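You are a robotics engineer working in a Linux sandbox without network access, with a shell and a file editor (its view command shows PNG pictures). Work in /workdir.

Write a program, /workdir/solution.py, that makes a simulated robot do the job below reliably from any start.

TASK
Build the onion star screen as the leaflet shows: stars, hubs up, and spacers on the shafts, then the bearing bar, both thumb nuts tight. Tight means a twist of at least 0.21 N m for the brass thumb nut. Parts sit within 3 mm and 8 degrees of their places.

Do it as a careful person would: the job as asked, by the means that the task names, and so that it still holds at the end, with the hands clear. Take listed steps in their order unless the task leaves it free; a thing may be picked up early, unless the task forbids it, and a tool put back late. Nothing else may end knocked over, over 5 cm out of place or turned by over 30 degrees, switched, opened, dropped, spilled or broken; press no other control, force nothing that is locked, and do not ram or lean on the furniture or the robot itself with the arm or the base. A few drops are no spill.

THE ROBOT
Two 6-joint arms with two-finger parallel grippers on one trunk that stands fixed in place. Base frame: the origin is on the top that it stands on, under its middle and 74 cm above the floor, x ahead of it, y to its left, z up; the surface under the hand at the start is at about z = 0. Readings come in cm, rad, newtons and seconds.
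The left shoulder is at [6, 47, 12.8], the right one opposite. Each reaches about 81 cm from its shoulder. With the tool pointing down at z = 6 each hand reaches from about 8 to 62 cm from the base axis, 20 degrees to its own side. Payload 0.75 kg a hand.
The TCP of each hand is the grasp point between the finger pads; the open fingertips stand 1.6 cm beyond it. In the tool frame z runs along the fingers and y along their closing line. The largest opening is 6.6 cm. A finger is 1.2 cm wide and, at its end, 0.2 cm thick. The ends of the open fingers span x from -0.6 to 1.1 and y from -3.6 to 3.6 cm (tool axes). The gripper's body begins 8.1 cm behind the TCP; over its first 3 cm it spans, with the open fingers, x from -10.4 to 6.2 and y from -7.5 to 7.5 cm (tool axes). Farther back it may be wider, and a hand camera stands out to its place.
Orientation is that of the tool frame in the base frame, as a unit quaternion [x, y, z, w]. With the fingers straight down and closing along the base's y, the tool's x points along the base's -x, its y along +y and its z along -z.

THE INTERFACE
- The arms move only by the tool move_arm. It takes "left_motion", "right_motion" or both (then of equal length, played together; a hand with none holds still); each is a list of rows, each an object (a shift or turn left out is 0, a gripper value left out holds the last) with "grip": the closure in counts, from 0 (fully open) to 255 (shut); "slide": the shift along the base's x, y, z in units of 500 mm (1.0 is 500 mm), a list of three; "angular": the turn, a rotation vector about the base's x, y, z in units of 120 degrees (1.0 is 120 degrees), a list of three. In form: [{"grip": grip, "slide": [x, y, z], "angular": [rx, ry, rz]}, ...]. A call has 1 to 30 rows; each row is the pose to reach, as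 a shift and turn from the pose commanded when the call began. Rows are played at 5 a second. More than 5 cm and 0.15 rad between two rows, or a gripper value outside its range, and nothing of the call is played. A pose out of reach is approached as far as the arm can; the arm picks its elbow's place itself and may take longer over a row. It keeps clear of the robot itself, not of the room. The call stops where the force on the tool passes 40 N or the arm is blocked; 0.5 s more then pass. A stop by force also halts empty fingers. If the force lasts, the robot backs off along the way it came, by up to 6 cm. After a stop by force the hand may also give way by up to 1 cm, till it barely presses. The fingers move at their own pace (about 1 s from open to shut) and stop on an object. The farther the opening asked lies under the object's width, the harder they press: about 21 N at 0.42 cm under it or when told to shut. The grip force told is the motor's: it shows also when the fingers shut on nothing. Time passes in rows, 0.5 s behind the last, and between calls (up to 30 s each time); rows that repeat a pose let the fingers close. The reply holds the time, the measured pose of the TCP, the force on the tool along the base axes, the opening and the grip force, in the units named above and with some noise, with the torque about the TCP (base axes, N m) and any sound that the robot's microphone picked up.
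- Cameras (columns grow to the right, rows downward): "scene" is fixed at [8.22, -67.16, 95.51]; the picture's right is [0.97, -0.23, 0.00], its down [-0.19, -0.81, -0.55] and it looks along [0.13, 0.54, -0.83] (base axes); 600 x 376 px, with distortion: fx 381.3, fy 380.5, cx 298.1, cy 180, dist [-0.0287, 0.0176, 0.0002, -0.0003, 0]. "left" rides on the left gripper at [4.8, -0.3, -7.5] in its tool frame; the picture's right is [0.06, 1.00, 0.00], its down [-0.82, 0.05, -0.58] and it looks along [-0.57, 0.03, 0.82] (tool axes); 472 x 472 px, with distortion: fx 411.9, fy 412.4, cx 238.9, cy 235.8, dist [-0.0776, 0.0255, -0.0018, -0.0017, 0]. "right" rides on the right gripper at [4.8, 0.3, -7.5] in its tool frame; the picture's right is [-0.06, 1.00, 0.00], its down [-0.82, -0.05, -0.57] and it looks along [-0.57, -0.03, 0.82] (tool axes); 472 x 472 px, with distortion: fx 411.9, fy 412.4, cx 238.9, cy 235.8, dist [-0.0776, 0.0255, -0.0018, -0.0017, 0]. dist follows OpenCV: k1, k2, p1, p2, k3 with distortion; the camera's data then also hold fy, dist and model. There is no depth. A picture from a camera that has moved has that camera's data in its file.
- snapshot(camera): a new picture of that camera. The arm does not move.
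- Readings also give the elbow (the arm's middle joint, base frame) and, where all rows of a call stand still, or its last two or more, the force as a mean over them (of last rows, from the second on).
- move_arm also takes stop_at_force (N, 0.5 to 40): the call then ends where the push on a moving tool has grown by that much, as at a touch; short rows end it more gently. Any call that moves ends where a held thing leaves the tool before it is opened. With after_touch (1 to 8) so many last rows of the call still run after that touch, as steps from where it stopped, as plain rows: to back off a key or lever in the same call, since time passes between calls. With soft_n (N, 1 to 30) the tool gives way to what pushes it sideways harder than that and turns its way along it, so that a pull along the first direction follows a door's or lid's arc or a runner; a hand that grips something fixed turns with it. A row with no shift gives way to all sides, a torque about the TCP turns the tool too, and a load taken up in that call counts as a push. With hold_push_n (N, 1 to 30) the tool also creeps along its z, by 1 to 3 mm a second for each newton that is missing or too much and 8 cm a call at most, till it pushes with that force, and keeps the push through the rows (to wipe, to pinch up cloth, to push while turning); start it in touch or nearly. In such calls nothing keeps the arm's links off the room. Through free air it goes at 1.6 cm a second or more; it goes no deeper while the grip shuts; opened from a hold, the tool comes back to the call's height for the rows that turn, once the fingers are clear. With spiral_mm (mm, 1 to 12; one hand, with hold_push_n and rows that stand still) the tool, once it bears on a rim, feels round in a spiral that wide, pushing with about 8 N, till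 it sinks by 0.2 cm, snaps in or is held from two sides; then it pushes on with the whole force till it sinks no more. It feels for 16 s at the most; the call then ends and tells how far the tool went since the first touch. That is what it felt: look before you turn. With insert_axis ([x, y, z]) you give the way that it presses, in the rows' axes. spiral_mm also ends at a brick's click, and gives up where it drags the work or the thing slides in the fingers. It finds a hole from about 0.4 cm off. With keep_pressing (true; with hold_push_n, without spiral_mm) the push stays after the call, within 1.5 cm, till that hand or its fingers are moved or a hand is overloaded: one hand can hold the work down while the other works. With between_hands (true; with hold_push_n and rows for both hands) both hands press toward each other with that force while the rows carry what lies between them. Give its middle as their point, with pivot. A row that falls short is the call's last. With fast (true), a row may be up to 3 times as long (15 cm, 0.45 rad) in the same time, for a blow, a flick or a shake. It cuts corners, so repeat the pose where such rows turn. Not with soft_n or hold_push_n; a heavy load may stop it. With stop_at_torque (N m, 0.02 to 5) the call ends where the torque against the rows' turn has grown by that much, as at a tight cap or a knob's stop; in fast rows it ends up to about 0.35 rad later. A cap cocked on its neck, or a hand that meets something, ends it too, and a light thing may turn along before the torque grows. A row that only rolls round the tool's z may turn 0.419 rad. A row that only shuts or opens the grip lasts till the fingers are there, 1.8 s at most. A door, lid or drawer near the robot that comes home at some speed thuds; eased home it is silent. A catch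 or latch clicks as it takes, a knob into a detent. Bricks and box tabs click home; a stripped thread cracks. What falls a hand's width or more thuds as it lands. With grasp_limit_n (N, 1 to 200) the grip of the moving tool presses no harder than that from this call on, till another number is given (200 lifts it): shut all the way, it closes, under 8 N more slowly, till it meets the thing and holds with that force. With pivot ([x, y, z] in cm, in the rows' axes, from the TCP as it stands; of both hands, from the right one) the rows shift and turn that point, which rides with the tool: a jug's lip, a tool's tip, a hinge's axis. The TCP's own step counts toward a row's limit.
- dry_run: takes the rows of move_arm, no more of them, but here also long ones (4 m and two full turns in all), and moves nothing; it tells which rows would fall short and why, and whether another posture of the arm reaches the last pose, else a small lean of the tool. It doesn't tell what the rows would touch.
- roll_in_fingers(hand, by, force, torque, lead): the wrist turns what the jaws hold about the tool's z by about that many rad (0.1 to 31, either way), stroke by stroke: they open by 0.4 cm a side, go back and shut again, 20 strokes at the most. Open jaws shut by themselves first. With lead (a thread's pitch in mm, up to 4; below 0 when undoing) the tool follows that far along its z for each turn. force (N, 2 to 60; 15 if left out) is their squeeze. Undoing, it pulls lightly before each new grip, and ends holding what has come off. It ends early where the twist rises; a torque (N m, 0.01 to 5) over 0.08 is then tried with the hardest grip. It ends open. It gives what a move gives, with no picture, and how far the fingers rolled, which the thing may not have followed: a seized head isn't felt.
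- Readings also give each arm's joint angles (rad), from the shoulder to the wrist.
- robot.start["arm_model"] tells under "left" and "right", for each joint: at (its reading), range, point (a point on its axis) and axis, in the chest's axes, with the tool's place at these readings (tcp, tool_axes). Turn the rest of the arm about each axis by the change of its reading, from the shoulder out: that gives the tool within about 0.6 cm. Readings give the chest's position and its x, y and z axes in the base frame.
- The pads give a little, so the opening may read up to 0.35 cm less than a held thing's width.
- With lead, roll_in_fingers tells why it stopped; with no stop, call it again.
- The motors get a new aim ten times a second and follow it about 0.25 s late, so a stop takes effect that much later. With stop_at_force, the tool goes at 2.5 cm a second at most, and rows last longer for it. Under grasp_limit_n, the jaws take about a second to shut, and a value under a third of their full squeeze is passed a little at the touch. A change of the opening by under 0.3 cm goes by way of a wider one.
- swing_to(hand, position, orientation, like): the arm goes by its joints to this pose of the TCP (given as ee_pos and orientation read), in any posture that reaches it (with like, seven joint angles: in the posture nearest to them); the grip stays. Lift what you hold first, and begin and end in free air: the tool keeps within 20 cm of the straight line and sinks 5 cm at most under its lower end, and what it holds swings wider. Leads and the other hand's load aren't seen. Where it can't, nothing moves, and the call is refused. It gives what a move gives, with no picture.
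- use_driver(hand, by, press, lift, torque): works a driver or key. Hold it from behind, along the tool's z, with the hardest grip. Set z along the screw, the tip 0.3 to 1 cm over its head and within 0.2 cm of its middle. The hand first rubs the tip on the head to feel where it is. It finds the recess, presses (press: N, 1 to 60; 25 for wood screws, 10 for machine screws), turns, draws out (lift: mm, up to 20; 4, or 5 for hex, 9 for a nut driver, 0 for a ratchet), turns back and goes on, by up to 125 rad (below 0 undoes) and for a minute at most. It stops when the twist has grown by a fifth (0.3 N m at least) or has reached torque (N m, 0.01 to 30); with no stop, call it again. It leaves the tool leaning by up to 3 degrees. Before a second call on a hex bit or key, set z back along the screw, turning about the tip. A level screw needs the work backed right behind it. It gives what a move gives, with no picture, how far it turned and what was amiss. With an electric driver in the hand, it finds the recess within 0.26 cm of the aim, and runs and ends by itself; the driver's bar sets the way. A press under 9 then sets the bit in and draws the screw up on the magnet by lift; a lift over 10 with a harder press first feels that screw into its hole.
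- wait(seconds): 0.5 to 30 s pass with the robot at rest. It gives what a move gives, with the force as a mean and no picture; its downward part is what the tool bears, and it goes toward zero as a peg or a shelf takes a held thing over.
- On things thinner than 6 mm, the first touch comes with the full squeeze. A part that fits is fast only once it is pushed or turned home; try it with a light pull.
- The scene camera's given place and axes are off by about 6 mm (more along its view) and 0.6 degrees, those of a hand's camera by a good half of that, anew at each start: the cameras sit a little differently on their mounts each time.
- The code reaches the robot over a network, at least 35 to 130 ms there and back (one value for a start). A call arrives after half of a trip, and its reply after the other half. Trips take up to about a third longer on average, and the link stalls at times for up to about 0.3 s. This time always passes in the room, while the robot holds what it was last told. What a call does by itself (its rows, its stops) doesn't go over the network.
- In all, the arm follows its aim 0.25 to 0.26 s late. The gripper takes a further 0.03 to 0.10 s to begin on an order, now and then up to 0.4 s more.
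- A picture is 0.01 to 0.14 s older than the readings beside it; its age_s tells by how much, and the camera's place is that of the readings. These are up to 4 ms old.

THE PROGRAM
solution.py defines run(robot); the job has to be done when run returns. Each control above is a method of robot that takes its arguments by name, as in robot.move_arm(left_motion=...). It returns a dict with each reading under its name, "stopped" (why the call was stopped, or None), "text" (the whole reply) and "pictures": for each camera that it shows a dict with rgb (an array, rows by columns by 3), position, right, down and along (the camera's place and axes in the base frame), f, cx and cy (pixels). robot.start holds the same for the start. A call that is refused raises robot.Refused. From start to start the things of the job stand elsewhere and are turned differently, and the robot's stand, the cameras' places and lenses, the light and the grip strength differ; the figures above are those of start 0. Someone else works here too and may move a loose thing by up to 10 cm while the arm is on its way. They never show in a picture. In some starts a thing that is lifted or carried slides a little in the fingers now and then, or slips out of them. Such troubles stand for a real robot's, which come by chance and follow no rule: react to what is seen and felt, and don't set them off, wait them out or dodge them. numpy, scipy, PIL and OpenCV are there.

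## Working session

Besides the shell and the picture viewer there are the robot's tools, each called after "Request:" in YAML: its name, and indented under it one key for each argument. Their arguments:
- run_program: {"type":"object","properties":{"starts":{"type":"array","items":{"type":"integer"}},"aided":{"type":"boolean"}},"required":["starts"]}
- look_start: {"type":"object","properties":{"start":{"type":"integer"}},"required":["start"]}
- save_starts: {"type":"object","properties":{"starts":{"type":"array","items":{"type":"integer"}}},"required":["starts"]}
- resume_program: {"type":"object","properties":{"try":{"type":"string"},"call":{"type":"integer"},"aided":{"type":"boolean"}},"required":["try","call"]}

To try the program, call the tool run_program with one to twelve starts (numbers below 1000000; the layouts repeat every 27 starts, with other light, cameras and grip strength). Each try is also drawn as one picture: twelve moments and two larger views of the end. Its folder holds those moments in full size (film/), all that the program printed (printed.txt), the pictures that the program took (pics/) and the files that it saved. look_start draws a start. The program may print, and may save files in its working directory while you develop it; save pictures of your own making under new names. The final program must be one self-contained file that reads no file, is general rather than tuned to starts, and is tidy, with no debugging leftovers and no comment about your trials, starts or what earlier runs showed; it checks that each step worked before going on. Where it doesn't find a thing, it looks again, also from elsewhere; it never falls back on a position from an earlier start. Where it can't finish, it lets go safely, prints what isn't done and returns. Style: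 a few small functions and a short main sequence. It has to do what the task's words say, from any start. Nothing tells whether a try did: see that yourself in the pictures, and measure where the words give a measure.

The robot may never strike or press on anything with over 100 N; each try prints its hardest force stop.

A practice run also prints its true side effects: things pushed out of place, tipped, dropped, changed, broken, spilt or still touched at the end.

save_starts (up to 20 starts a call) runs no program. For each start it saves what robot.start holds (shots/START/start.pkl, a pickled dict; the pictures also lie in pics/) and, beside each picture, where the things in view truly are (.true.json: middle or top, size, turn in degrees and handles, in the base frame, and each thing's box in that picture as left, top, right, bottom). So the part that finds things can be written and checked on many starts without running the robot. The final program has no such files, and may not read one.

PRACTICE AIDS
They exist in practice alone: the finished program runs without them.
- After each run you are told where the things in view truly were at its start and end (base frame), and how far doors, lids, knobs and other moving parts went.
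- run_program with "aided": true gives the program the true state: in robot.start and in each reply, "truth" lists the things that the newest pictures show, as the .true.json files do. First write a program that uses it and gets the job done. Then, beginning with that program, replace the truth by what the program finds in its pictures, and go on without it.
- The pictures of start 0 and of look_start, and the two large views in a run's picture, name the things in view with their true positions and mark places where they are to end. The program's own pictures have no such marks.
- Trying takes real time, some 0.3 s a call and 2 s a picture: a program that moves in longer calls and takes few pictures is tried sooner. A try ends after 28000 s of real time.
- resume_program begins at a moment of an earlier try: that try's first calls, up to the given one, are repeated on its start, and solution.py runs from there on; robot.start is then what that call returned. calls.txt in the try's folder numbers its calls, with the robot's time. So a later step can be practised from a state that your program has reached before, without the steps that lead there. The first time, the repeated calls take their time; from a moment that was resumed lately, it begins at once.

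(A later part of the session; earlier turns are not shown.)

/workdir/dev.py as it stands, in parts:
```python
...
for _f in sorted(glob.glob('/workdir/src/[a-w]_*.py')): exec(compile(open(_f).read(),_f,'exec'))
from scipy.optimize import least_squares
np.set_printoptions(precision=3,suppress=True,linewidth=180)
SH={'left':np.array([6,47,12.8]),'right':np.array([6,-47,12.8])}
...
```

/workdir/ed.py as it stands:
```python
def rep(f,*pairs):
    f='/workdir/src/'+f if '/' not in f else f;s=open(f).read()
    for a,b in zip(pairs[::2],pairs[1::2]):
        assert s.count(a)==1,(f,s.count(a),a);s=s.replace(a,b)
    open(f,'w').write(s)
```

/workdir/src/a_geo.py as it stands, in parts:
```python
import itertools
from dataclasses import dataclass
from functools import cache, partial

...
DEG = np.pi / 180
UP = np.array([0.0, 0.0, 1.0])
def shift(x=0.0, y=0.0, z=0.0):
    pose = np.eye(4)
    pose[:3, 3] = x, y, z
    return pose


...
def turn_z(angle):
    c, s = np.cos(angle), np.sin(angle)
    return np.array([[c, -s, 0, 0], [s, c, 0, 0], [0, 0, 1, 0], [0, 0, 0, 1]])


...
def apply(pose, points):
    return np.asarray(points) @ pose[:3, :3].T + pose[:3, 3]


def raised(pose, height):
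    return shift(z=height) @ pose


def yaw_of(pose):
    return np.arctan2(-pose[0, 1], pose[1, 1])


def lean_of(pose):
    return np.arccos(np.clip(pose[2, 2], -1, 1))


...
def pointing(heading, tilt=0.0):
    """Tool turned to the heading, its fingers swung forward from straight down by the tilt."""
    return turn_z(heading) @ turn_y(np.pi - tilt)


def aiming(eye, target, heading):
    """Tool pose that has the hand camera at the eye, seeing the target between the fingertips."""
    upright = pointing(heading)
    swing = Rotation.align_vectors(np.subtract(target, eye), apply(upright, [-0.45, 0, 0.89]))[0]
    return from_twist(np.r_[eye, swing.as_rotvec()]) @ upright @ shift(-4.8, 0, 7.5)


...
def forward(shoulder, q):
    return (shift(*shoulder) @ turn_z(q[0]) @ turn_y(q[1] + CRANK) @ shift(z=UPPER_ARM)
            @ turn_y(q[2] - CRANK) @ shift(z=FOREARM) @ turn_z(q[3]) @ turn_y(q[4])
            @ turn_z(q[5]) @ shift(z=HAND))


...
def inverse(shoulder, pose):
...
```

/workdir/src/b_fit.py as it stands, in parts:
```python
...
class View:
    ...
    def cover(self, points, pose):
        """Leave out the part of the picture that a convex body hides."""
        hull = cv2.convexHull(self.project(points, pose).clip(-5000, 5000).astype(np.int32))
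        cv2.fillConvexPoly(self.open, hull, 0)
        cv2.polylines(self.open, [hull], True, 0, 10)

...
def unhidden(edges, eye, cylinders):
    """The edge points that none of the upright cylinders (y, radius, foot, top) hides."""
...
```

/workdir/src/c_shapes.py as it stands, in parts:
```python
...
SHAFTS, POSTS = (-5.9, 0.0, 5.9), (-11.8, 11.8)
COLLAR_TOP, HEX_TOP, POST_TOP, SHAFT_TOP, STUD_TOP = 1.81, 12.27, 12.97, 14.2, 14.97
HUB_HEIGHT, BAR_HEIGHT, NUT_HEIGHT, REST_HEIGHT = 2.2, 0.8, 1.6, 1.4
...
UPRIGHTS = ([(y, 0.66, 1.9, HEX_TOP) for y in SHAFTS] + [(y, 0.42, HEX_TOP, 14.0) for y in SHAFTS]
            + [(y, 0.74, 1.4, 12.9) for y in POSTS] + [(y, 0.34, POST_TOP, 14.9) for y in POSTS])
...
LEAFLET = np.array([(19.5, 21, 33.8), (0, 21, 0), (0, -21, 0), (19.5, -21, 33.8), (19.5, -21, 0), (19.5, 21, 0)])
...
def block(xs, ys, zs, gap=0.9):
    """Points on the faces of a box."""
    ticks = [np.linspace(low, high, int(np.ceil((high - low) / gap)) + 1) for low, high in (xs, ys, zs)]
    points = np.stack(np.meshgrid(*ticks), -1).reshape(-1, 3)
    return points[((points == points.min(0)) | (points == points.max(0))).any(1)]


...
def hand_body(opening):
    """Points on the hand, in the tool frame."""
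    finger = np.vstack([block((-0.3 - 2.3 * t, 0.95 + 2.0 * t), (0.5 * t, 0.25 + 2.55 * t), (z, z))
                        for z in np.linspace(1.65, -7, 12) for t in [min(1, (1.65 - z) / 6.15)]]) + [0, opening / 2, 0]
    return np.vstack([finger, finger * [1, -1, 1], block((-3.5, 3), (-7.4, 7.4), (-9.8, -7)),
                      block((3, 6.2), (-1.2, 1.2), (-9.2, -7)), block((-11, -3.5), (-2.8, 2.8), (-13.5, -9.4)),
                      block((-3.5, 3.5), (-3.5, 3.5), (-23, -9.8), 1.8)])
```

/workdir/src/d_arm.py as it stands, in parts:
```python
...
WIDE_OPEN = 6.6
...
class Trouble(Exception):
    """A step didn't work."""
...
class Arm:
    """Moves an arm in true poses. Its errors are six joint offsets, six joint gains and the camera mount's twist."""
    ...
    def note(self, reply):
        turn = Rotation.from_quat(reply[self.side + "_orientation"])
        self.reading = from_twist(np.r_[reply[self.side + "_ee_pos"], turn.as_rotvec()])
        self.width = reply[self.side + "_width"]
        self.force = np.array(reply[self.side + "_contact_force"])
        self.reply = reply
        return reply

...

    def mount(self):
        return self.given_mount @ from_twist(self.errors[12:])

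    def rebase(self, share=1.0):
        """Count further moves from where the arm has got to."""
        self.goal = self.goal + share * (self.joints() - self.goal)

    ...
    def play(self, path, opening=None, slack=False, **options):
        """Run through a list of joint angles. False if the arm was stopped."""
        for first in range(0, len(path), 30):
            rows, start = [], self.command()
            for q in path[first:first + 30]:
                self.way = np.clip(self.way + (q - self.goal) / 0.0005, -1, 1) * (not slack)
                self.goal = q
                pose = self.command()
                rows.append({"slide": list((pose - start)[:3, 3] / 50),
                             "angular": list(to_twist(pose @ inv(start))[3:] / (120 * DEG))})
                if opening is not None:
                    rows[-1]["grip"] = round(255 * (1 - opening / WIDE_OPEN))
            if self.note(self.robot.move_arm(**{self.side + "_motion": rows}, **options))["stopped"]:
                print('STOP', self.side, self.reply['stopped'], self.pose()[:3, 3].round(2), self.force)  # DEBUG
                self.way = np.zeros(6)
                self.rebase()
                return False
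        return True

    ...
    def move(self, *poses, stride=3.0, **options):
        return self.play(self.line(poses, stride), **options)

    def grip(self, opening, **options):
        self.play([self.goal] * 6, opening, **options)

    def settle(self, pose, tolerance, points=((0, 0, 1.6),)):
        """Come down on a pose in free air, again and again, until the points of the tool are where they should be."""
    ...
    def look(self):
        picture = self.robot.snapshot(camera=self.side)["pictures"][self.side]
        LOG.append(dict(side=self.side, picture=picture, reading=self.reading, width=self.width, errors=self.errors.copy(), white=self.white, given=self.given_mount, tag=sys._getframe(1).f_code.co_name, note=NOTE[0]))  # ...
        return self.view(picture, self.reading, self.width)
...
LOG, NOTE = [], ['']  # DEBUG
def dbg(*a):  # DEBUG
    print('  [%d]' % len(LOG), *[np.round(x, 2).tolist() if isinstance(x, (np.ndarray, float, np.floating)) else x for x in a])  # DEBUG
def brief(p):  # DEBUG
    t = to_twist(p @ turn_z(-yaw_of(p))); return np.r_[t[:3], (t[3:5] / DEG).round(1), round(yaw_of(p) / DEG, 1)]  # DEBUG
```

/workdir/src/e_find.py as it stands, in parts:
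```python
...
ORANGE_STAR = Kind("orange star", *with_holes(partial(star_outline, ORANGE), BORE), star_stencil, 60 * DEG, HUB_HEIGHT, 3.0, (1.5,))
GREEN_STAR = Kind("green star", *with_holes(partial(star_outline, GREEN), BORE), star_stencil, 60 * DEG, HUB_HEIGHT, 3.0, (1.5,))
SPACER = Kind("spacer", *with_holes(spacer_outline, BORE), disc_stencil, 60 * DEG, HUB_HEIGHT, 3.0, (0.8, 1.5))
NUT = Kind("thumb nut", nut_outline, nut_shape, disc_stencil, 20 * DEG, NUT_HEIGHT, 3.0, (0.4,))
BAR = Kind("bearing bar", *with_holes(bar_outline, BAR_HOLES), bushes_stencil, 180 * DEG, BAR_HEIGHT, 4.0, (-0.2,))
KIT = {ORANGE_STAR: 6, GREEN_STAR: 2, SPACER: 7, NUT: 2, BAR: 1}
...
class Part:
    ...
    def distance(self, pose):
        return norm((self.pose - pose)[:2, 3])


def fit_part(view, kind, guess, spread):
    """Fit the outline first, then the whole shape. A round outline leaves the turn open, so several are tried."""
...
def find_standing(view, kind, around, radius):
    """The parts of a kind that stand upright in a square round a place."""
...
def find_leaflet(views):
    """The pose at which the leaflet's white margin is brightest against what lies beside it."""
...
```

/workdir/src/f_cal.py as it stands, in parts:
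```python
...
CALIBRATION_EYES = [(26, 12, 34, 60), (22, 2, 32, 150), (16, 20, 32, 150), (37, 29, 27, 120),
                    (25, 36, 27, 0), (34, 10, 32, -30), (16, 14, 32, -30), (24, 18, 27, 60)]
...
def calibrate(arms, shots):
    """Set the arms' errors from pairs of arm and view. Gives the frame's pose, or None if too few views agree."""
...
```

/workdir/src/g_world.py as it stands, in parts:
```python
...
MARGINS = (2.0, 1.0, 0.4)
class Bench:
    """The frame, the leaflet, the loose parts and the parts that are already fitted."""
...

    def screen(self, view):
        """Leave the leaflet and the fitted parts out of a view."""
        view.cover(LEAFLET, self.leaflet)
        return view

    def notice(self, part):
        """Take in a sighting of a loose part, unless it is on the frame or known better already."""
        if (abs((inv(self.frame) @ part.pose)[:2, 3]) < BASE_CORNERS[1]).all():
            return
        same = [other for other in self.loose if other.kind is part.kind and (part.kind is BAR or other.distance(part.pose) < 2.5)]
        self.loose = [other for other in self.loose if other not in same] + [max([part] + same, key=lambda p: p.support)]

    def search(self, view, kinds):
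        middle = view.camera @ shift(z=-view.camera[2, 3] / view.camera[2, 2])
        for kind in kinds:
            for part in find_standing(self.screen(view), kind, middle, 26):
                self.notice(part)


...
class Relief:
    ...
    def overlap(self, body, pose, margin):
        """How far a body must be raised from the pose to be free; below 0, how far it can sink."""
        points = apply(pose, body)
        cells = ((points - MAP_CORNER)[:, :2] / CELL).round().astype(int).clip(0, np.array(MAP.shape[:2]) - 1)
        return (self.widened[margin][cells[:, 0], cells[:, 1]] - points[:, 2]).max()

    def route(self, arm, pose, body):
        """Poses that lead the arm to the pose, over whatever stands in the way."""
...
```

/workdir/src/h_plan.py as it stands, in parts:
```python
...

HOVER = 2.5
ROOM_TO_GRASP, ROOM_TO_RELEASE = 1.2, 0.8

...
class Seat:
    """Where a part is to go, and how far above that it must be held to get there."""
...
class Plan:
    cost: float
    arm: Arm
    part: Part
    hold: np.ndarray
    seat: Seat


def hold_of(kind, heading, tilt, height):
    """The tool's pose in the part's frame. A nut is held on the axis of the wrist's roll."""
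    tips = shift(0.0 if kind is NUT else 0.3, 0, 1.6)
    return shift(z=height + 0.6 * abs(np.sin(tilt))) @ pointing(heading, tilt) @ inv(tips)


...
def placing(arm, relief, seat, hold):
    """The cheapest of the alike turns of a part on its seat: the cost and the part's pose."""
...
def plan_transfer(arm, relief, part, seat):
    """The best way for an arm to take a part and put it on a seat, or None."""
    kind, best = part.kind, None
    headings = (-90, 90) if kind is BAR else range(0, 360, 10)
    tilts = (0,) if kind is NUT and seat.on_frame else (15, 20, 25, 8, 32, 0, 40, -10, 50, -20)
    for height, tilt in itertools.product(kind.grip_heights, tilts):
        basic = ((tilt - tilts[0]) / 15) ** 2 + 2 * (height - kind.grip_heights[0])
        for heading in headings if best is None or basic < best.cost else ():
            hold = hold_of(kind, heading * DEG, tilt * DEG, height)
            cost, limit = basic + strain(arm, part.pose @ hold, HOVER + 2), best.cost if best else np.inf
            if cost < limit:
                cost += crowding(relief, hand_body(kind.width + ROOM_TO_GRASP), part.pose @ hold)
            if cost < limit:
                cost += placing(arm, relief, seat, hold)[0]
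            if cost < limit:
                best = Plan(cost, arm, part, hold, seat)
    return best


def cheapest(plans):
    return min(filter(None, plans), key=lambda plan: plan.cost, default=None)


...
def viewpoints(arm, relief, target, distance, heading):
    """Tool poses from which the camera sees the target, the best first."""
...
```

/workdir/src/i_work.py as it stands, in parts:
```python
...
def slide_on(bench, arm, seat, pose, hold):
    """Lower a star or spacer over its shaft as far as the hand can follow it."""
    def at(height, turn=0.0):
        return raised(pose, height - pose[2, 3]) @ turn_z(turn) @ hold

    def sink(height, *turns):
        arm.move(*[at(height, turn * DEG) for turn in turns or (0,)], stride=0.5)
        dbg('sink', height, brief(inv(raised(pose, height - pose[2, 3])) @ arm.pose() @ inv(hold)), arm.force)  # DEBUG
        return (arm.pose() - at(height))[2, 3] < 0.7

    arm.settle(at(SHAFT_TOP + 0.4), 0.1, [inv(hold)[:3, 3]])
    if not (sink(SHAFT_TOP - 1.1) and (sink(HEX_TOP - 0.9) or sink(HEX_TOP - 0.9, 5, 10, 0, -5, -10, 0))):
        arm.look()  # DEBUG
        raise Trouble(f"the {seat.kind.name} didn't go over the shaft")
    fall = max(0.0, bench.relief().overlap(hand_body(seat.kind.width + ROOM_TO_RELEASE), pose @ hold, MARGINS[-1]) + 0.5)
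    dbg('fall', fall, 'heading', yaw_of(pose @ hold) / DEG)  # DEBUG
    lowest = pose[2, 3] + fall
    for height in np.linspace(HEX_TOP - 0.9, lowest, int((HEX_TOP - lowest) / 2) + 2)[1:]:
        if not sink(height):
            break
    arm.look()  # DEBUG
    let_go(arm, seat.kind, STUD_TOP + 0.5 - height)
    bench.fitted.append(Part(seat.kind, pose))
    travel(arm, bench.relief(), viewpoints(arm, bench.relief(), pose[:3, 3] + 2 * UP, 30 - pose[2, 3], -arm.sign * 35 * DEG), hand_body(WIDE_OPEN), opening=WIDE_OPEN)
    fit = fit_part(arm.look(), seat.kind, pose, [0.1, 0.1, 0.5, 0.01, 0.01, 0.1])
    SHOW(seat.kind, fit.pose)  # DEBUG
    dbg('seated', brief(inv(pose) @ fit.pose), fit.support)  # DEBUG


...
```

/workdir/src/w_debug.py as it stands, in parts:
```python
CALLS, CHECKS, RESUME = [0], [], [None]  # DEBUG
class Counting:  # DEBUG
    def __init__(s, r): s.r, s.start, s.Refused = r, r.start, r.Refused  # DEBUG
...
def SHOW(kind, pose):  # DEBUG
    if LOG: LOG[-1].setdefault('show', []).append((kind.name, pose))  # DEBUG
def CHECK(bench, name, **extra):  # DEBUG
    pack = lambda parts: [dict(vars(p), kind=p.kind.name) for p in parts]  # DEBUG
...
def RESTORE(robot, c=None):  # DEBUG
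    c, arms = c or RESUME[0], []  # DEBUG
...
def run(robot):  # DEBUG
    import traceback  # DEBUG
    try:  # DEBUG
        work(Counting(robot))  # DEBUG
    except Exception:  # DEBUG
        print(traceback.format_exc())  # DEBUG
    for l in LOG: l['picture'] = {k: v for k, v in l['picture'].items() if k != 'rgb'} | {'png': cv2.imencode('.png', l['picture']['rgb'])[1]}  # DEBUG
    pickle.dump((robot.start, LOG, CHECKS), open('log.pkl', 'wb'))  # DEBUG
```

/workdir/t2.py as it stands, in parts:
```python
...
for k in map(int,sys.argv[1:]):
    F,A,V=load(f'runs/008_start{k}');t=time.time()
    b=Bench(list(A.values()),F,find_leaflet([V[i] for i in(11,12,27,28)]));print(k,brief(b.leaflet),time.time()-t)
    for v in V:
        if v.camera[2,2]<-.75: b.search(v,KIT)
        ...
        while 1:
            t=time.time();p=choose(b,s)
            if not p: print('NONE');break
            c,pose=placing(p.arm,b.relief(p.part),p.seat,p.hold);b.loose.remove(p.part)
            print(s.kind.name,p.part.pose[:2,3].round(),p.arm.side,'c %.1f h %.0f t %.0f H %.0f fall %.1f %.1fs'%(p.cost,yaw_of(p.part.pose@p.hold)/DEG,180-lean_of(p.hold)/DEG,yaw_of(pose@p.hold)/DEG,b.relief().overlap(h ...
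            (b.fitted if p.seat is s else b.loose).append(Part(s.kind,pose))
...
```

```bash
cd /workdir
python - <<'E'
from ed import rep
rep('h_plan.py',"""def hold_of(kind, heading, tilt, height):
    \"\"\"The tool's pose in the part's frame. A nut is held on the axis of the wrist's roll.\"\"\"
    tips = shift(0.0 if kind is NUT else 0.3, 0, 1.6)
    return shift(z=height + 0.6 * abs(np.sin(tilt))) @ pointing(heading, tilt) @ inv(tips)""",
"""def hold_of(heading, tilt, height):
    \"\"\"The tool's pose in the part's frame.\"\"\"
    return shift(z=height + 0.6 * abs(np.sin(tilt))) @ pointing(heading, tilt) @ inv(FINGERTIPS)""",
"HOVER = 2.5\n","FINGERTIPS = shift(0.27, 0, 1.6)\nHOVER = 2.5\n","hold_of(kind, heading * DEG","hold_of(heading * DEG")
rep('d_arm.py','''        self.reply = reply
''','''        self.holding = self.width > 0.4 and reply[self.side + "_grasp_force"] > 5
        self.reply = reply
        for k in reply:  # DEBUG
            if not k.startswith(('left', 'right', 'chest', 'pictures', 'text', 'time', 'stopped', 'arm_model')): print('KEY', k, reply[k], reply['time'])  # DEBUG
''',"self.reply['stopped'], self","self.reply['stopped'].split(';')[0][11:], self.reply['time'], self",
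"[self.goal] * 6, opening","[self.goal] * 4, opening")
rep('g_world.py','''    def screen(self, view):
        """Leave the leaflet and the fitted parts out of a view."""
        view.cover(LEAFLET, self.leaflet)
        return view
''','''    def missing(self):
        return [kind for kind in KIT if sum(part.kind is kind for part in self.loose + self.fitted) < KIT[kind]]
''','''        for kind in kinds:
            for part in find_standing(self.screen(view), kind, middle, 26):
                self.notice(part)
''','''        view.cover(LEAFLET, self.leaflet)
        parts = [part for kind in kinds for part in find_standing(view, kind, middle, 0.75 * view.camera[2, 3] + 3)]
        for part in parts:
            self.notice(part)
        return [part for part in parts if part in self.loose]
''')
E
cat > src/i_look.py <<'E'


# ---------------------------------------------------------------- looking around

SURVEY = [((20, 14, 36), (14, 8), 80), ((20, 28, 36), (15, 26), 60), ((29, 30, 38), (33, 28), 40),
          ((36, 18, 34), (48, 8), 40), ((38, 25, 34), (56, 21), 15), ((44, 42, 34), (54, 43), 0), ((28, 45, 38), (30, 46), 0)]


def parking(arm):
    return shift(28, 42 * arm.sign, 24) @ pointing(0)


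def round_of(arm):
    """The poses from which an arm looks at the frame, then at its half of the table."""
    mirror = np.array([1, arm.sign, 1])
    looks = [(eye[:3], (31, 2, 3), eye[3]) for eye in CALIBRATION_EYES] + [(eye, (*at, 0), turn) for eye, at, turn in SURVEY]
    return [aiming(mirror * eye, mirror * target, -arm.sign * turn * DEG) for eye, target, turn in looks]


def survey(arms):
    """Calibrate both arms on the frame and find everything on the table."""
    for arm in arms:
        arm.move(parking(arm), opening=WIDE_OPEN)
    shots, overviews = [], []
    for arm in arms:
        for number, pose in enumerate(round_of(arm)):
            arm.rebase()
            arm.move(pose)
            (shots if number < len(CALIBRATION_EYES) else overviews).append((arm, arm.look()))
        arm.move(parking(arm))
    frame = calibrate(arms, shots)
    for arm in arms:
        arm.rebase()
    if frame is None:
        raise Trouble("the frame wasn't found")
    views = [arm.view(view.picture, view.reading, view.width) for arm, view in overviews + shots]
    bench = Bench(arms, frame, find_leaflet([view for view in views[:len(overviews)] if 33 < view.camera[0, 3] < 41]))
    for view in views:
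        if view.camera[2, 2] < -0.75:
            bench.search(view, KIT)
    bench.rests = [part.pose @ shift(0, y, -REST_HEIGHT) for part in bench.loose if part.kind is BAR for y in (-8.5, 8.5)]
    dbg('leaflet', brief(bench.leaflet), 'found', [sum(p.kind is k for p in bench.loose) for k in KIT])  # DEBUG
    return bench


def travel(bench, arm, goals, body=None):
    """Go to the first of the goals that can be got to. Without a body, the hand goes open and empty."""
    for other in bench.arms:
        if other is not arm:
            park(bench, other)
    relief, opening = bench.relief(), WIDE_OPEN if body is None else None
    way = next(filter(None, (relief.route(arm, goal, hand_body(opening) if opening else body) for goal in goals)), None)
    if way is None:
        raise Trouble("there is no free way for the arm")
    if not arm.move(*way, opening=opening):
        raise Trouble("the arm was stopped on its way")
    arm.rebase()


def park(bench, arm):
    if norm((arm.pose() - parking(arm))[:3, 3]) > 5:
        travel(bench, arm, [parking(arm)])


def look_at(bench, arm, target, distance, heading):
    relief = bench.relief()
    travel(bench, arm, (pose for farther in (0, 6, 12)
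                        for pose in viewpoints(arm, relief, target, distance + farther, heading)[:5]))
    return arm.look()


def seek(bench, arm):
    """Look for missing parts: first round where the hand is, then all over the table."""
    place, heading = arm.pose()[:3, 3] * [1, 1, 0], yaw_of(arm.pose())
    looks = [(arm, viewpoints(arm, bench.relief(), place, 32, heading + turn * DEG)[:5]) for turn in (0, 80, -80)]
    looks += [(other, [pose]) for other in sorted(bench.arms, key=lambda other: other is not arm) for pose in round_of(other)]
    for other, goals in looks:
        if bench.missing():
            with suppress(Trouble):
                travel(bench, other, goals)
                found = bench.search(other.look(), bench.missing())
                for p in found: SHOW(p.kind, p.pose)  # DEBUG
                dbg('seek', other.side, [p.pose[:3, 3].round(1).tolist() for p in found], 'missing', len(bench.missing()))  # DEBUG
E
cat > src/j_carry.py <<'E'


# ---------------------------------------------------------------- taking and carrying a part

def inspect(bench, arm, part, heading):
    """Look at a loose part and its neighbours from close by. Gives the part as it stands now."""
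    view = look_at(bench, arm, part.pose[:3, 3] + part.kind.height * UP, 24 if part.kind is BAR else 17, heading)
    bench.loose.remove(part)
    for other in bench.search(view, KIT):
        if other.kind is part.kind and other.distance(part.pose) < 2.5:
            SHOW(part.kind, other.pose)  # DEBUG
            dbg('inspect', brief(other.pose), 'moved', (other.pose - part.pose)[:3, 3], other.support)  # DEBUG
            return other
    raise Trouble(f"the {part.kind.name} isn't where it was")


def approach(bench, plan):
    """Bring the open fingers over a plan's part. Gives the plan as it stands after looking closely."""
    arm, kind = plan.arm, plan.part.kind
    part = inspect(bench, arm, plan.part, yaw_of(plan.grasp))
    plan = plan_transfer(arm, bench.relief(part), part, plan.seat)
    if plan is None:
        raise Trouble(f"the {kind.name} can't be taken as planned")
    dbg('plan', arm.side, plan.cost, 'heading', yaw_of(plan.grasp) / DEG, 'tilt', 180 - lean_of(plan.hold) / DEG)  # DEBUG
    arm.grip(kind.width + ROOM_TO_GRASP)
    travel(bench, arm, [raised(plan.grasp, HOVER + 0.6)], hand_body(kind.width + ROOM_TO_GRASP))
    arm.settle(raised(plan.grasp, HOVER - 0.6), 0.2)
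    fit = fit_part(arm.look(), kind, part.pose, [0.3] * 3 + [0.004, 0.004, 0.05])
    SHOW(kind, fit.pose)  # DEBUG
    dbg('pre', brief(inv(part.pose) @ fit.pose), fit.support)  # DEBUG
    if fit.support < 0.6 or part.distance(fit.pose) > 0.5:
        bench.loose.remove(part)
        raise Trouble(f"the {kind.name} has moved")
    part.pose = fit.pose
    return plan


def pick(bench, plan):
    """Take a plan's part off the table. Gives the tool's pose in the part's frame."""
    arm = plan.arm
    arm.move(raised(plan.grasp, 1.2), plan.grasp, stride=0.7)
    dbg('down', (arm.pose() - plan.grasp)[:3, 3], arm.force)  # DEBUG
    arm.grip(0)
    hold = inv(plan.part.pose) @ arm.pose()
    bench.loose.remove(plan.part)
    arm.move(raised(plan.grasp, HOVER + 0.5), stride=1.0)
    return measure_hold(arm, plan.part.kind, hold)


def measure_hold(arm, kind, hold):
    """How the part really sits in the fingers."""
    view = arm.look()
    tool = arm.pose(view.reading)
    fit = fit_part(view, kind, tool @ inv(hold), [0.3] * 3 + [0.05, 0.05, 0.1])
    SHOW(kind, fit.pose)  # DEBUG
    dbg('hold', brief(turn_z(-yaw_of(hold)) @ hold @ inv(tool) @ fit.pose @ turn_z(yaw_of(hold))), 'sup', fit.support, 'w', arm.width, arm.reply[arm.side + '_grasp_force'])  # DEBUG
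    if not arm.holding:
        raise Trouble(f"the {kind.name} isn't in the fingers")
    if fit.support < 0.55:
        raise Trouble(f"the {kind.name} sits askew in the fingers")
    return inv(fit.pose) @ tool


def load_of(kind, hold):
    """Points on the hand and on the part in it, in the tool frame."""
    x, y = (2.0, 13.5) if kind is BAR else (4.2, 4.2) if kind.stencil is star_stencil else (1.5, 1.5)
    points = block((-x, x), (-y, y), (0, 0), 0.5)
    return np.vstack([hand_body(kind.width), apply(inv(hold), points[norm(points, axis=1) < y + 0.2])])


def bring(bench, arm, seat, hold):
    """Carry the part to just above its seat. Gives the part's pose on the seat, and the hold as it is then."""
    holes = [(0, y, 0) for y in (POSTS if seat.kind is BAR else (-1, 1))]
    for attempt in range(4):
        cost, pose = placing(arm, bench.relief(), seat, hold)
        if cost == np.inf:
            raise Trouble(f"the {seat.kind.name} sits askew in the fingers")
        travel(bench, arm, [raised(pose @ hold, seat.entry + 1.4)], load_of(seat.kind, hold))
        hold = measure_hold(arm, seat.kind, hold)
        arm.settle(raised(pose @ hold, seat.entry + 0.4), 0.1 if seat.kind in (BAR, NUT) else 0.15, apply(inv(hold), holes))
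        before, hold = hold, measure_hold(arm, seat.kind, hold)
        if abs(apply(before @ inv(hold), holes) - holes).max() < 0.08:
            break
    return pose, hold


def let_go(arm, kind, rise):
    arm.grip(kind.width + ROOM_TO_RELEASE)
    arm.move(raised(arm.aim(), rise), stride=2.0)


def set_down(bench, arm, kind, grasp, hold):
    """Put the held part on the table, with the tool at the pose of the grasp."""
    travel(bench, arm, [raised(grasp, HOVER)], load_of(kind, hold))
    arm.settle(raised(grasp, 1.3), 0.25)
    arm.move(grasp, stride=0.4, stop_at_force=8)
    let_go(arm, kind, HOVER + 0.5)
    bench.loose.append(Part(kind, grasp @ inv(hold), 0.0))
E
cat > src/k_fit.py <<'E'


# ---------------------------------------------------------------- fitting a part

THREAD_PITCH = 0.125
TIGHT = 0.3


def lower(arm, pose, hold, heights, wiggle):
    """Lower the held part from height to height, wiggling it where it catches. Gives the height that it got to."""
    caught = arm.force[2] + 5
    for height in heights:
        level = raised(pose, height - pose[2, 3])
        free = arm.move(level @ hold, stride=0.5, stop_at_force=20)
        dbg('sink', height, brief(inv(level) @ arm.pose() @ inv(hold)), arm.force, caught - 5)  # DEBUG
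        if free and arm.force[2] > caught:
            free = arm.move(*[level @ nudge @ hold for nudge in wiggle for _ in range(2)], level @ hold)
            dbg('WIGGLED', height, brief(inv(level) @ arm.pose() @ inv(hold)), arm.force); arm.look()  # DEBUG
        if not free or arm.force[2] > caught + 2:
            break
    return (arm.pose() @ inv(hold))[2, 3]


def put_over(bench, arm, seat, hold, heights, enough, wiggle):
    """Bring the held part over its shaft or studs and down, at least to the height that is enough."""
    for _ in range(3):
        pose, hold = bring(bench, arm, seat, hold)
        if lower(arm, pose, hold, heights, wiggle) < enough or not arm.holding:
            return pose, hold
        arm.move(raised(pose @ hold, seat.entry + 1.5), stride=1.0)
    raise Trouble(f"the {seat.kind.name} doesn't go on")


def circling(radius, turn=0.0):
    return [shift(radius * np.cos(k), radius * np.sin(k)) @ turn_z(turn * np.sin(2.3 * k)) for k in range(13)]


def check_seat(bench, arm, kind, pose):
    """Whether a part shows at its place on the frame."""
    def shape(eye):
        edges = kind.outline(eye)
        on_frame = np.c_[apply(inv(bench.frame) @ pose, edges[:, :3]), np.arange(len(edges))]
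        return edges[unhidden(on_frame, apply(inv(bench.frame) @ pose, eye), UPRIGHTS)[:, 3].astype(int)]

    for heading in (20, 60, 140):
        view = look_at(bench, arm, pose[:3, 3] + kind.height * UP, 28 - pose[2, 3] / 2, -arm.sign * heading * DEG)
        fit = view.fit(shape, pose, [0.1, 0.1, 0.15, 0.01, 0.01, 0.07], (5, 3, 2))
        SHOW(kind, fit.pose)  # DEBUG
        dbg('seated', brief(inv(pose) @ fit.pose), fit.support)  # DEBUG
        if fit.support > 0.5 and abs(fit.pose[2, 3] - pose[2, 3]) < 0.45:
            return True
    return False


def slide_on(bench, arm, seat, hold):
    """Lower a star or spacer over its shaft as far as the hand can follow it."""
    twisting = [turn_z(turn * DEG) for turn in (5, 10, 15, 5, -5, -10, -15)]
    pose, hold = put_over(bench, arm, seat, hold, [SHAFT_TOP - 0.7, HEX_TOP - 0.4, HEX_TOP - 1.1], HEX_TOP - 0.3, twisting)
    fall = max(0.0, bench.relief().overlap(hand_body(seat.kind.width + ROOM_TO_RELEASE), pose @ hold, MARGINS[-1]) + 0.5)
    dbg('fall', fall, 'heading', yaw_of(pose @ hold) / DEG)  # DEBUG
    lowest = pose[2, 3] + fall
    height = lower(arm, pose, hold, np.linspace(HEX_TOP - 1.1, lowest, int((HEX_TOP - lowest) / 4) + 2)[1:], circling(0.1))
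    let_go(arm, seat.kind, STUD_TOP + 0.5 - height)
    return pose


def lay_on(bench, arm, seat, hold):
    """Lower the bar over the studs and the shafts' ends."""
    pose, hold = put_over(bench, arm, seat, hold, np.linspace(STUD_TOP - 0.5, POST_TOP - 0.1, 4), SHAFT_TOP - 0.4,
                          circling(0.15, 0.6 * DEG))
    let_go(arm, BAR, 4.0)
    return pose


def roll(arm, angle, step, **options):
    """Turn the hand clockwise about the fingertips."""
    tips = arm.aim() @ FINGERTIPS
    angles = np.linspace(0, angle, int(abs(angle) / step) + 2)[1:]
    return arm.play([inverse(arm.shoulder, tips @ turn_z(turn) @ inv(FINGERTIPS)) for turn in angles], slack=True, **options)


def regrip(arm, seat, height, wrist):
    """Let go of the nut, roll the wrist back and grip again. Gives how high the nut stands above its seat."""
    arm.grip(NUT.width + 1.6, slack=True)
    roll(arm, wrist - arm.goal[5], 0.4, fast=True)
    fit = fit_part(arm.look(), NUT, raised(seat.pose, height), [0.15, 0.15, 0.3, 0.02, 0.02, 0.3])
    SHOW(NUT, fit.pose)  # DEBUG
    if fit.support < 0.55 or norm((fit.pose - seat.pose)[:2, 3]) > 0.5:
        raise Trouble("the thumb nut isn't on its stud")
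    arm.settle(shift(*fit.pose[:3, 3]) @ hold_of(yaw_of(arm.aim()), 0, 0.35), 0.15)
    arm.grip(0, slack=True)
    dbg('nut', brief(inv(seat.pose) @ fit.pose), fit.support, 'w', arm.width)  # DEBUG
    return fit.pose[2, 3] - seat.pose[2, 3]


def twist(arm, angle, torque):
    """Turn the held nut by up to the angle. True if its twist rose to the torque."""
    return not roll(arm, angle, 0.14 if angle > 1 else 0.06, stop_at_torque=torque) and "torque" in arm.reply["stopped"]


def screw_on(bench, arm, seat, hold):
    """Set a nut on its stud, run it down and tighten it."""
    put_over(bench, arm, seat, hold, [STUD_TOP - 0.3, STUD_TOP - 0.6], STUD_TOP - 0.22, circling(0.15))
    height = STUD_TOP - 0.4 - seat.pose[2, 3]
    twist(arm, 2.0 - arm.goal[5], 0.15)
    for _ in range(16):
        height = regrip(arm, seat, height, -2.0)
        if twist(arm, 4.0, 0.15) and height < 0.25 or height < -0.1:
            break
    CHECK(bench, 'seated nut')  # DEBUG
    firm = 0
    for stroke in range(16):
        height = regrip(arm, seat, height, arm.goal[5] - 0.05 if firm else 0.3 * (stroke % 3) - 0.5)
        firm = firm + 1 if twist(arm, 0.35, TIGHT) else 0
        if firm == 2 and height < 0.25:
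            let_go(arm, NUT, 3.0)
            return seat.pose
    raise Trouble("the thumb nut doesn't get tight")
E
cat > src/l_main.py <<'E'


# ---------------------------------------------------------------- the job

def seats_of(frame):
    """The leaflet's steps: five layers of stars and spacers, the bar, the nuts."""
    seats = []
    for layer in range(5):
        z = COLLAR_TOP + layer * HUB_HEIGHT
        row = ((SPACER, 0), (SPACER, 2), (GREEN_STAR, 1)) if layer % 2 else ((SPACER, 1), (ORANGE_STAR, 0), (ORANGE_STAR, 2))
        seats += [Seat(kind, frame @ shift(0, SHAFTS[shaft], z), SHAFT_TOP - z) for kind, shaft in row]
    seats.append(Seat(BAR, raised(frame, POST_TOP), STUD_TOP - POST_TOP))
    return seats + [Seat(NUT, frame @ shift(0, y, POST_TOP + BAR_HEIGHT), STUD_TOP - POST_TOP - BAR_HEIGHT) for y in POSTS]


def choose(bench, seat):
    """A plan for the seat. Parts close to the frame go first, and each side's parts go to that side."""
    def rank(part):
        x, y, _ = (inv(bench.frame) @ part.pose)[:3, 3]
        side = np.sign(round((inv(bench.frame) @ seat.pose)[1, 3]))
        return (-side * y if side else abs(y)) - 100 * (part.kind is SPACER and np.hypot(x, max(0, abs(y) - 7)) < 10)

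    parts = sorted((part for part in bench.loose if part.kind is seat.kind), key=rank)
    for part in parts:
        relief = bench.relief(part)
        plan = cheapest(plan_transfer(arm, relief, part, seat) for arm in bench.arms)
        if plan and plan.cost < 8:
            return plan
    for plan in filter(None, (plan_by_way_of_table(bench, part, seat) for part in parts)):
        return plan
    raise Trouble(f"no {seat.kind.name} can be reached")


def carry_out(bench, plan):
    """Take a plan's part to its seat. If that fails with the part still in the hand, it is put back."""
    plan = approach(bench, plan)
    arm, seat, kind = plan.arm, plan.seat, plan.seat.kind
    try:
        hold = pick(bench, plan)
        if not seat.on_frame:
            return set_down(bench, arm, kind, placing(arm, bench.relief(), seat, hold)[1] @ hold, hold)
        pose = {BAR: lay_on, NUT: screw_on}.get(kind, slide_on)(bench, arm, seat, hold)
    except Trouble:
        if arm.holding:
            set_down(bench, arm, kind, raised(plan.grasp, 0.2), plan.hold)
        raise
    bench.fitted.append(Part(kind, pose))
    if kind is not NUT and not check_seat(bench, arm, kind, pose):
        raise SystemError('not seated')  # DEBUG


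def fill(bench, seat):
    """Get a part onto the seat, trying again after any trouble."""
    arm = bench.arms[0]
    for _ in range(6):
        try:
            seek(bench, arm)
            plan = choose(bench, seat)
            arm = plan.arm
            print('==', seat.kind.name, brief(inv(bench.frame) @ seat.pose)[1:3].round(1), 'from', plan.part.pose[:2, 3].round(1), '' if plan.seat.on_frame else 'VIA %s' % plan.seat.pose[:2, 3], 't', max(a.reply['time'] for a in bench.arms))  # DEBUG
            CHECK(bench, seat.kind.name)  # DEBUG
            carry_out(bench, plan)
            if plan.seat is seat:
                return
        except Trouble as trouble:
            print(f"Trying again: {trouble}.")
            CHECK(bench, 'trouble')  # DEBUG
            if 'reached' in str(trouble): break  # DEBUG
            arm.move(raised(arm.aim(), 2.0))
    raise Trouble(f"a {seat.kind.name} couldn't be fitted")


def work(robot):
    bench = RESTORE(robot) if RESUME[0] else survey([Arm(robot, "left"), Arm(robot, "right")])
    for seat in seats_of(bench.frame)[len(bench.fitted):]:
        fill(bench, seat)
    for arm in sorted(bench.arms, key=lambda arm: abs(arm.pose()[1, 3])):
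        park(bench, arm)
    print('ALL DONE')  # DEBUG
E
mv src/i_work.py src/x_oldwork.py
python - <<'E'
from ed import rep
rep('a_geo.py',"import itertools\n","import itertools\nfrom contextlib import suppress\n")
rep('h_plan.py',"""    seat: Seat

""","""    seat: Seat

    @property
    def grasp(self):
        return self.part.pose @ self.hold

""")
rep('d_arm.py',"""    def mount(self):""","""    def aim(self):
        return forward(self.shoulder, self.goal)

    def mount(self):""")
rep('w_debug.py',"    pickle.dump((robot.start, LOG, CHECKS), open('log.pkl', 'wb'))  # DEBUG\n","    pickle.dump((robot.start, LOG, CHECKS), open('log.pkl', 'wb'))  # DEBUG\n    open('log.txt', 'w').write('\\n'.join(TEXT))  # DEBUG\n    builtins.print('\\n'.join([t[-300:] for t in TEXT if t.startswith(('Try', 'Trace', 'ALL', 'KEY', 'Not'))])[-900:])  # DEBUG\n",
"CALLS, CHECKS, RESUME = [0], [], [None]  # DEBUG\n","import builtins  # DEBUG\nCALLS, CHECKS, RESUME, TEXT = [0], [], [None], []  # DEBUG\ndef print(*a):  # DEBUG\n    TEXT.append(' '.join(map(str, a)))  # DEBUG\n")
rep('/workdir/dev.py',"from scipy.optimize import least_squares\n","del print\n")
rep('/workdir/t2.py',"t=time.time();p=choose(b,s)\n            if not p: print('NONE');break","t=time.time()\n            try: p=choose(b,s)\n            except Trouble: print('NONE');break","            print(s.kind.name","            if s.kind in (BAR,NUT) or p.cost>4: print(s.kind.name")
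E
./build.sh; export OMP_NUM_THREADS=1; (python t2.py 0 1 2 4 > /tmp/a.txt &) ; python t2.py 5 12 24 26; sleep 15; cat /tmp/a.txt
```

```text
1329 solution.py
5 [53.2 -5.2  0.   0.   0.   2. ] 0.777458667755127
[6, 2, 7, 2, 1] 18.353880882263184
spacer [39. -3.] right c 5.9 h 141 t 25 H 81 fall 4.5 0.3s 
bearing bar [54. 31.] left c 1.3 h -85 t 15 H -89 fall 0.4 0.0s 
thumb nut [ 26. -17.] right c 1.1 h 18 t 0 H 61 fall 0.2 0.1s 
thumb nut [ 39. -14.] right c 3.0 h 68 t 32 H 90 fall 0.2 1.1s [12. 20.]
thumb nut [12. 20.] left c 0.5 h -70 t 0 H -49 fall 0.2 0.2s 
12 [54.   3.6  0.   0.   0.  -1. ] 0.8556013107299805
[6, 2, 7, 2, 1] 16.06971263885498
spacer [38.  1.] left c 6.6 h -138 t 20 H -10 fall 1.5 0.3s 
bearing bar [49. 29.] left c 3.4 h -91 t 8 H -90 fall 0.5 0.0s 
thumb nut [ 40. -20.] right c 0.5 h 32 t 0 H 60 fall 0.2 0.1s 
thumb nut [ 63. -26.] right c 2.3 h 22 t 32 H 90 fall 0.2 1.3s [12. 20.]
thumb nut [12. 20.] left c 0.5 h -70 t 0 H -50 fall 0.2 0.2s 
24 [54.4 -5.6  0.   0.   0.  -0. ] 0.8332610130310059
[6, 2, 7, 2, 1] 14.433469295501709
spacer [65. 21.] left c 4.2 h -40 t 32 H -80 fall 4.1 0.2s 
bearing bar [49. 21.] left c 4.0 h -89 t 25 H -90 fall 0.4 0.0s 
thumb nut [ 17. -19.] right c 0.5 h 74 t 0 H 50 fall 0.2 0.1s 
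thumb nut [ 48. -11.] left c 9.9 h -66 t 40 H -130 fall 0.2 0.4s [38. 34.]
thumb nut [38. 34.] left c 0.5 h -20 t 0 H -60 fall 0.2 0.1s 
26 [54.8 -6.   0.   0.   0.  -0. ] 0.8231921195983887
[6, 2, 7, 2, 1] 15.480564594268799
spacer [40. -6.] right c 4.3 h 44 t 0 H 50 fall 2.8 0.4s 
bearing bar [49. 20.] left c 4.0 h -92 t 25 H -90 fall 0.4 0.0s 
thumb nut [ 43. -32.] right c 0.5 h 20 t 0 H 40 fall 0.2 0.1s 
thumb nut [ 32. -25.] right c 3.2 h 58 t 32 H 80 fall 0.2 1.0s [14. 18.]
thumb nut [14. 18.] left c 0.5 h -80 t 0 H -60 fall 0.2 0.2s 
0 [54.  -5.6  0.   0.   0.  -0. ] 1.0819318294525146
[6, 2, 7, 2, 1] 17.881227016448975
bearing bar [48. 22.] left c 4.1 h -90 t 25 H -90 fall 0.4 0.0s 
thumb nut [ 24. -41.] right c 0.5 h 17 t 0 H 50 fall 0.2 0.1s 
thumb nut [41.  5.] left c 3.2 h -7 t 0 H -60 fall 0.2 0.1s 
1 [54.4  4.4  0.   0.   0.  -0. ] 0.8364014625549316
[6, 2, 7, 2, 1] 16.471421718597412
orange star [20. 42.] left c 4.2 h -28 t 10 H -90 fall 2.6 0.1s 
bearing bar [49. 29.] left c 3.4 h -92 t 8 H -90 fall 0.5 0.1s 
thumb nut [ 44. -26.] right c 0.5 h 33 t 0 H 50 fall 0.2 0.1s 
thumb nut [24.  2.] left c 1.9 h -10 t 20 H -80 fall 0.2 1.6s [12. 20.]
thumb nut [12. 20.] left c 0.5 h -70 t 0 H -50 fall 0.2 0.1s 
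2 [54.4 -6.   0.   0.   0.  -0. ] 0.888573169708252
[6, 2, 7, 2, 1] 16.204074144363403
green star [ 11. -34.] right c 4.5 h -162 t 32 H 80 fall -1.2 0.1s 
bearing bar [48. 20.] left c 2.1 h -93 t 25 H -90 fall 0.4 0.1s 
thumb nut [ 49. -15.] right c 0.6 h 74 t 0 H 40 fall 0.2 0.1s 
thumb nut [45. -8.] left c 7.9 h -91 t 40 H 80 fall 0.2 0.4s [38. 34.]
thumb nut [38. 34.] left c 0.5 h -20 t 0 H -60 fall 0.2 0.2s 
4 [54.8  3.6  0.   0.   0.  -1. ] 0.7893753051757812
[6, 2, 7, 2, 1] 13.90921688079834
spacer [27. -4.] left c 4.6 h -20 t 20 H 10 fall 2.9 0.4s 
bearing bar [50. 29.] left c 1.4 h -90 t 15 H -90 fall 0.4 0.0s 
thumb nut [40. -3.] right c 3.6 h 139 t 25 H 30 fall 0.2 0.3s [ 40. -34.]
thumb nut [ 40. -34.] right c 0.5 h 20 t 0 H 60 fall 0.2 0.2s 
thumb nut [49.  7.] left c 1.0 h -34 t 15 H -80 fall 0.2 1.4s [12. 20.]
thumb nut [12. 20.] left c 0.5 h -70 t 0 H -50 fall 0.2 0.2s 
```

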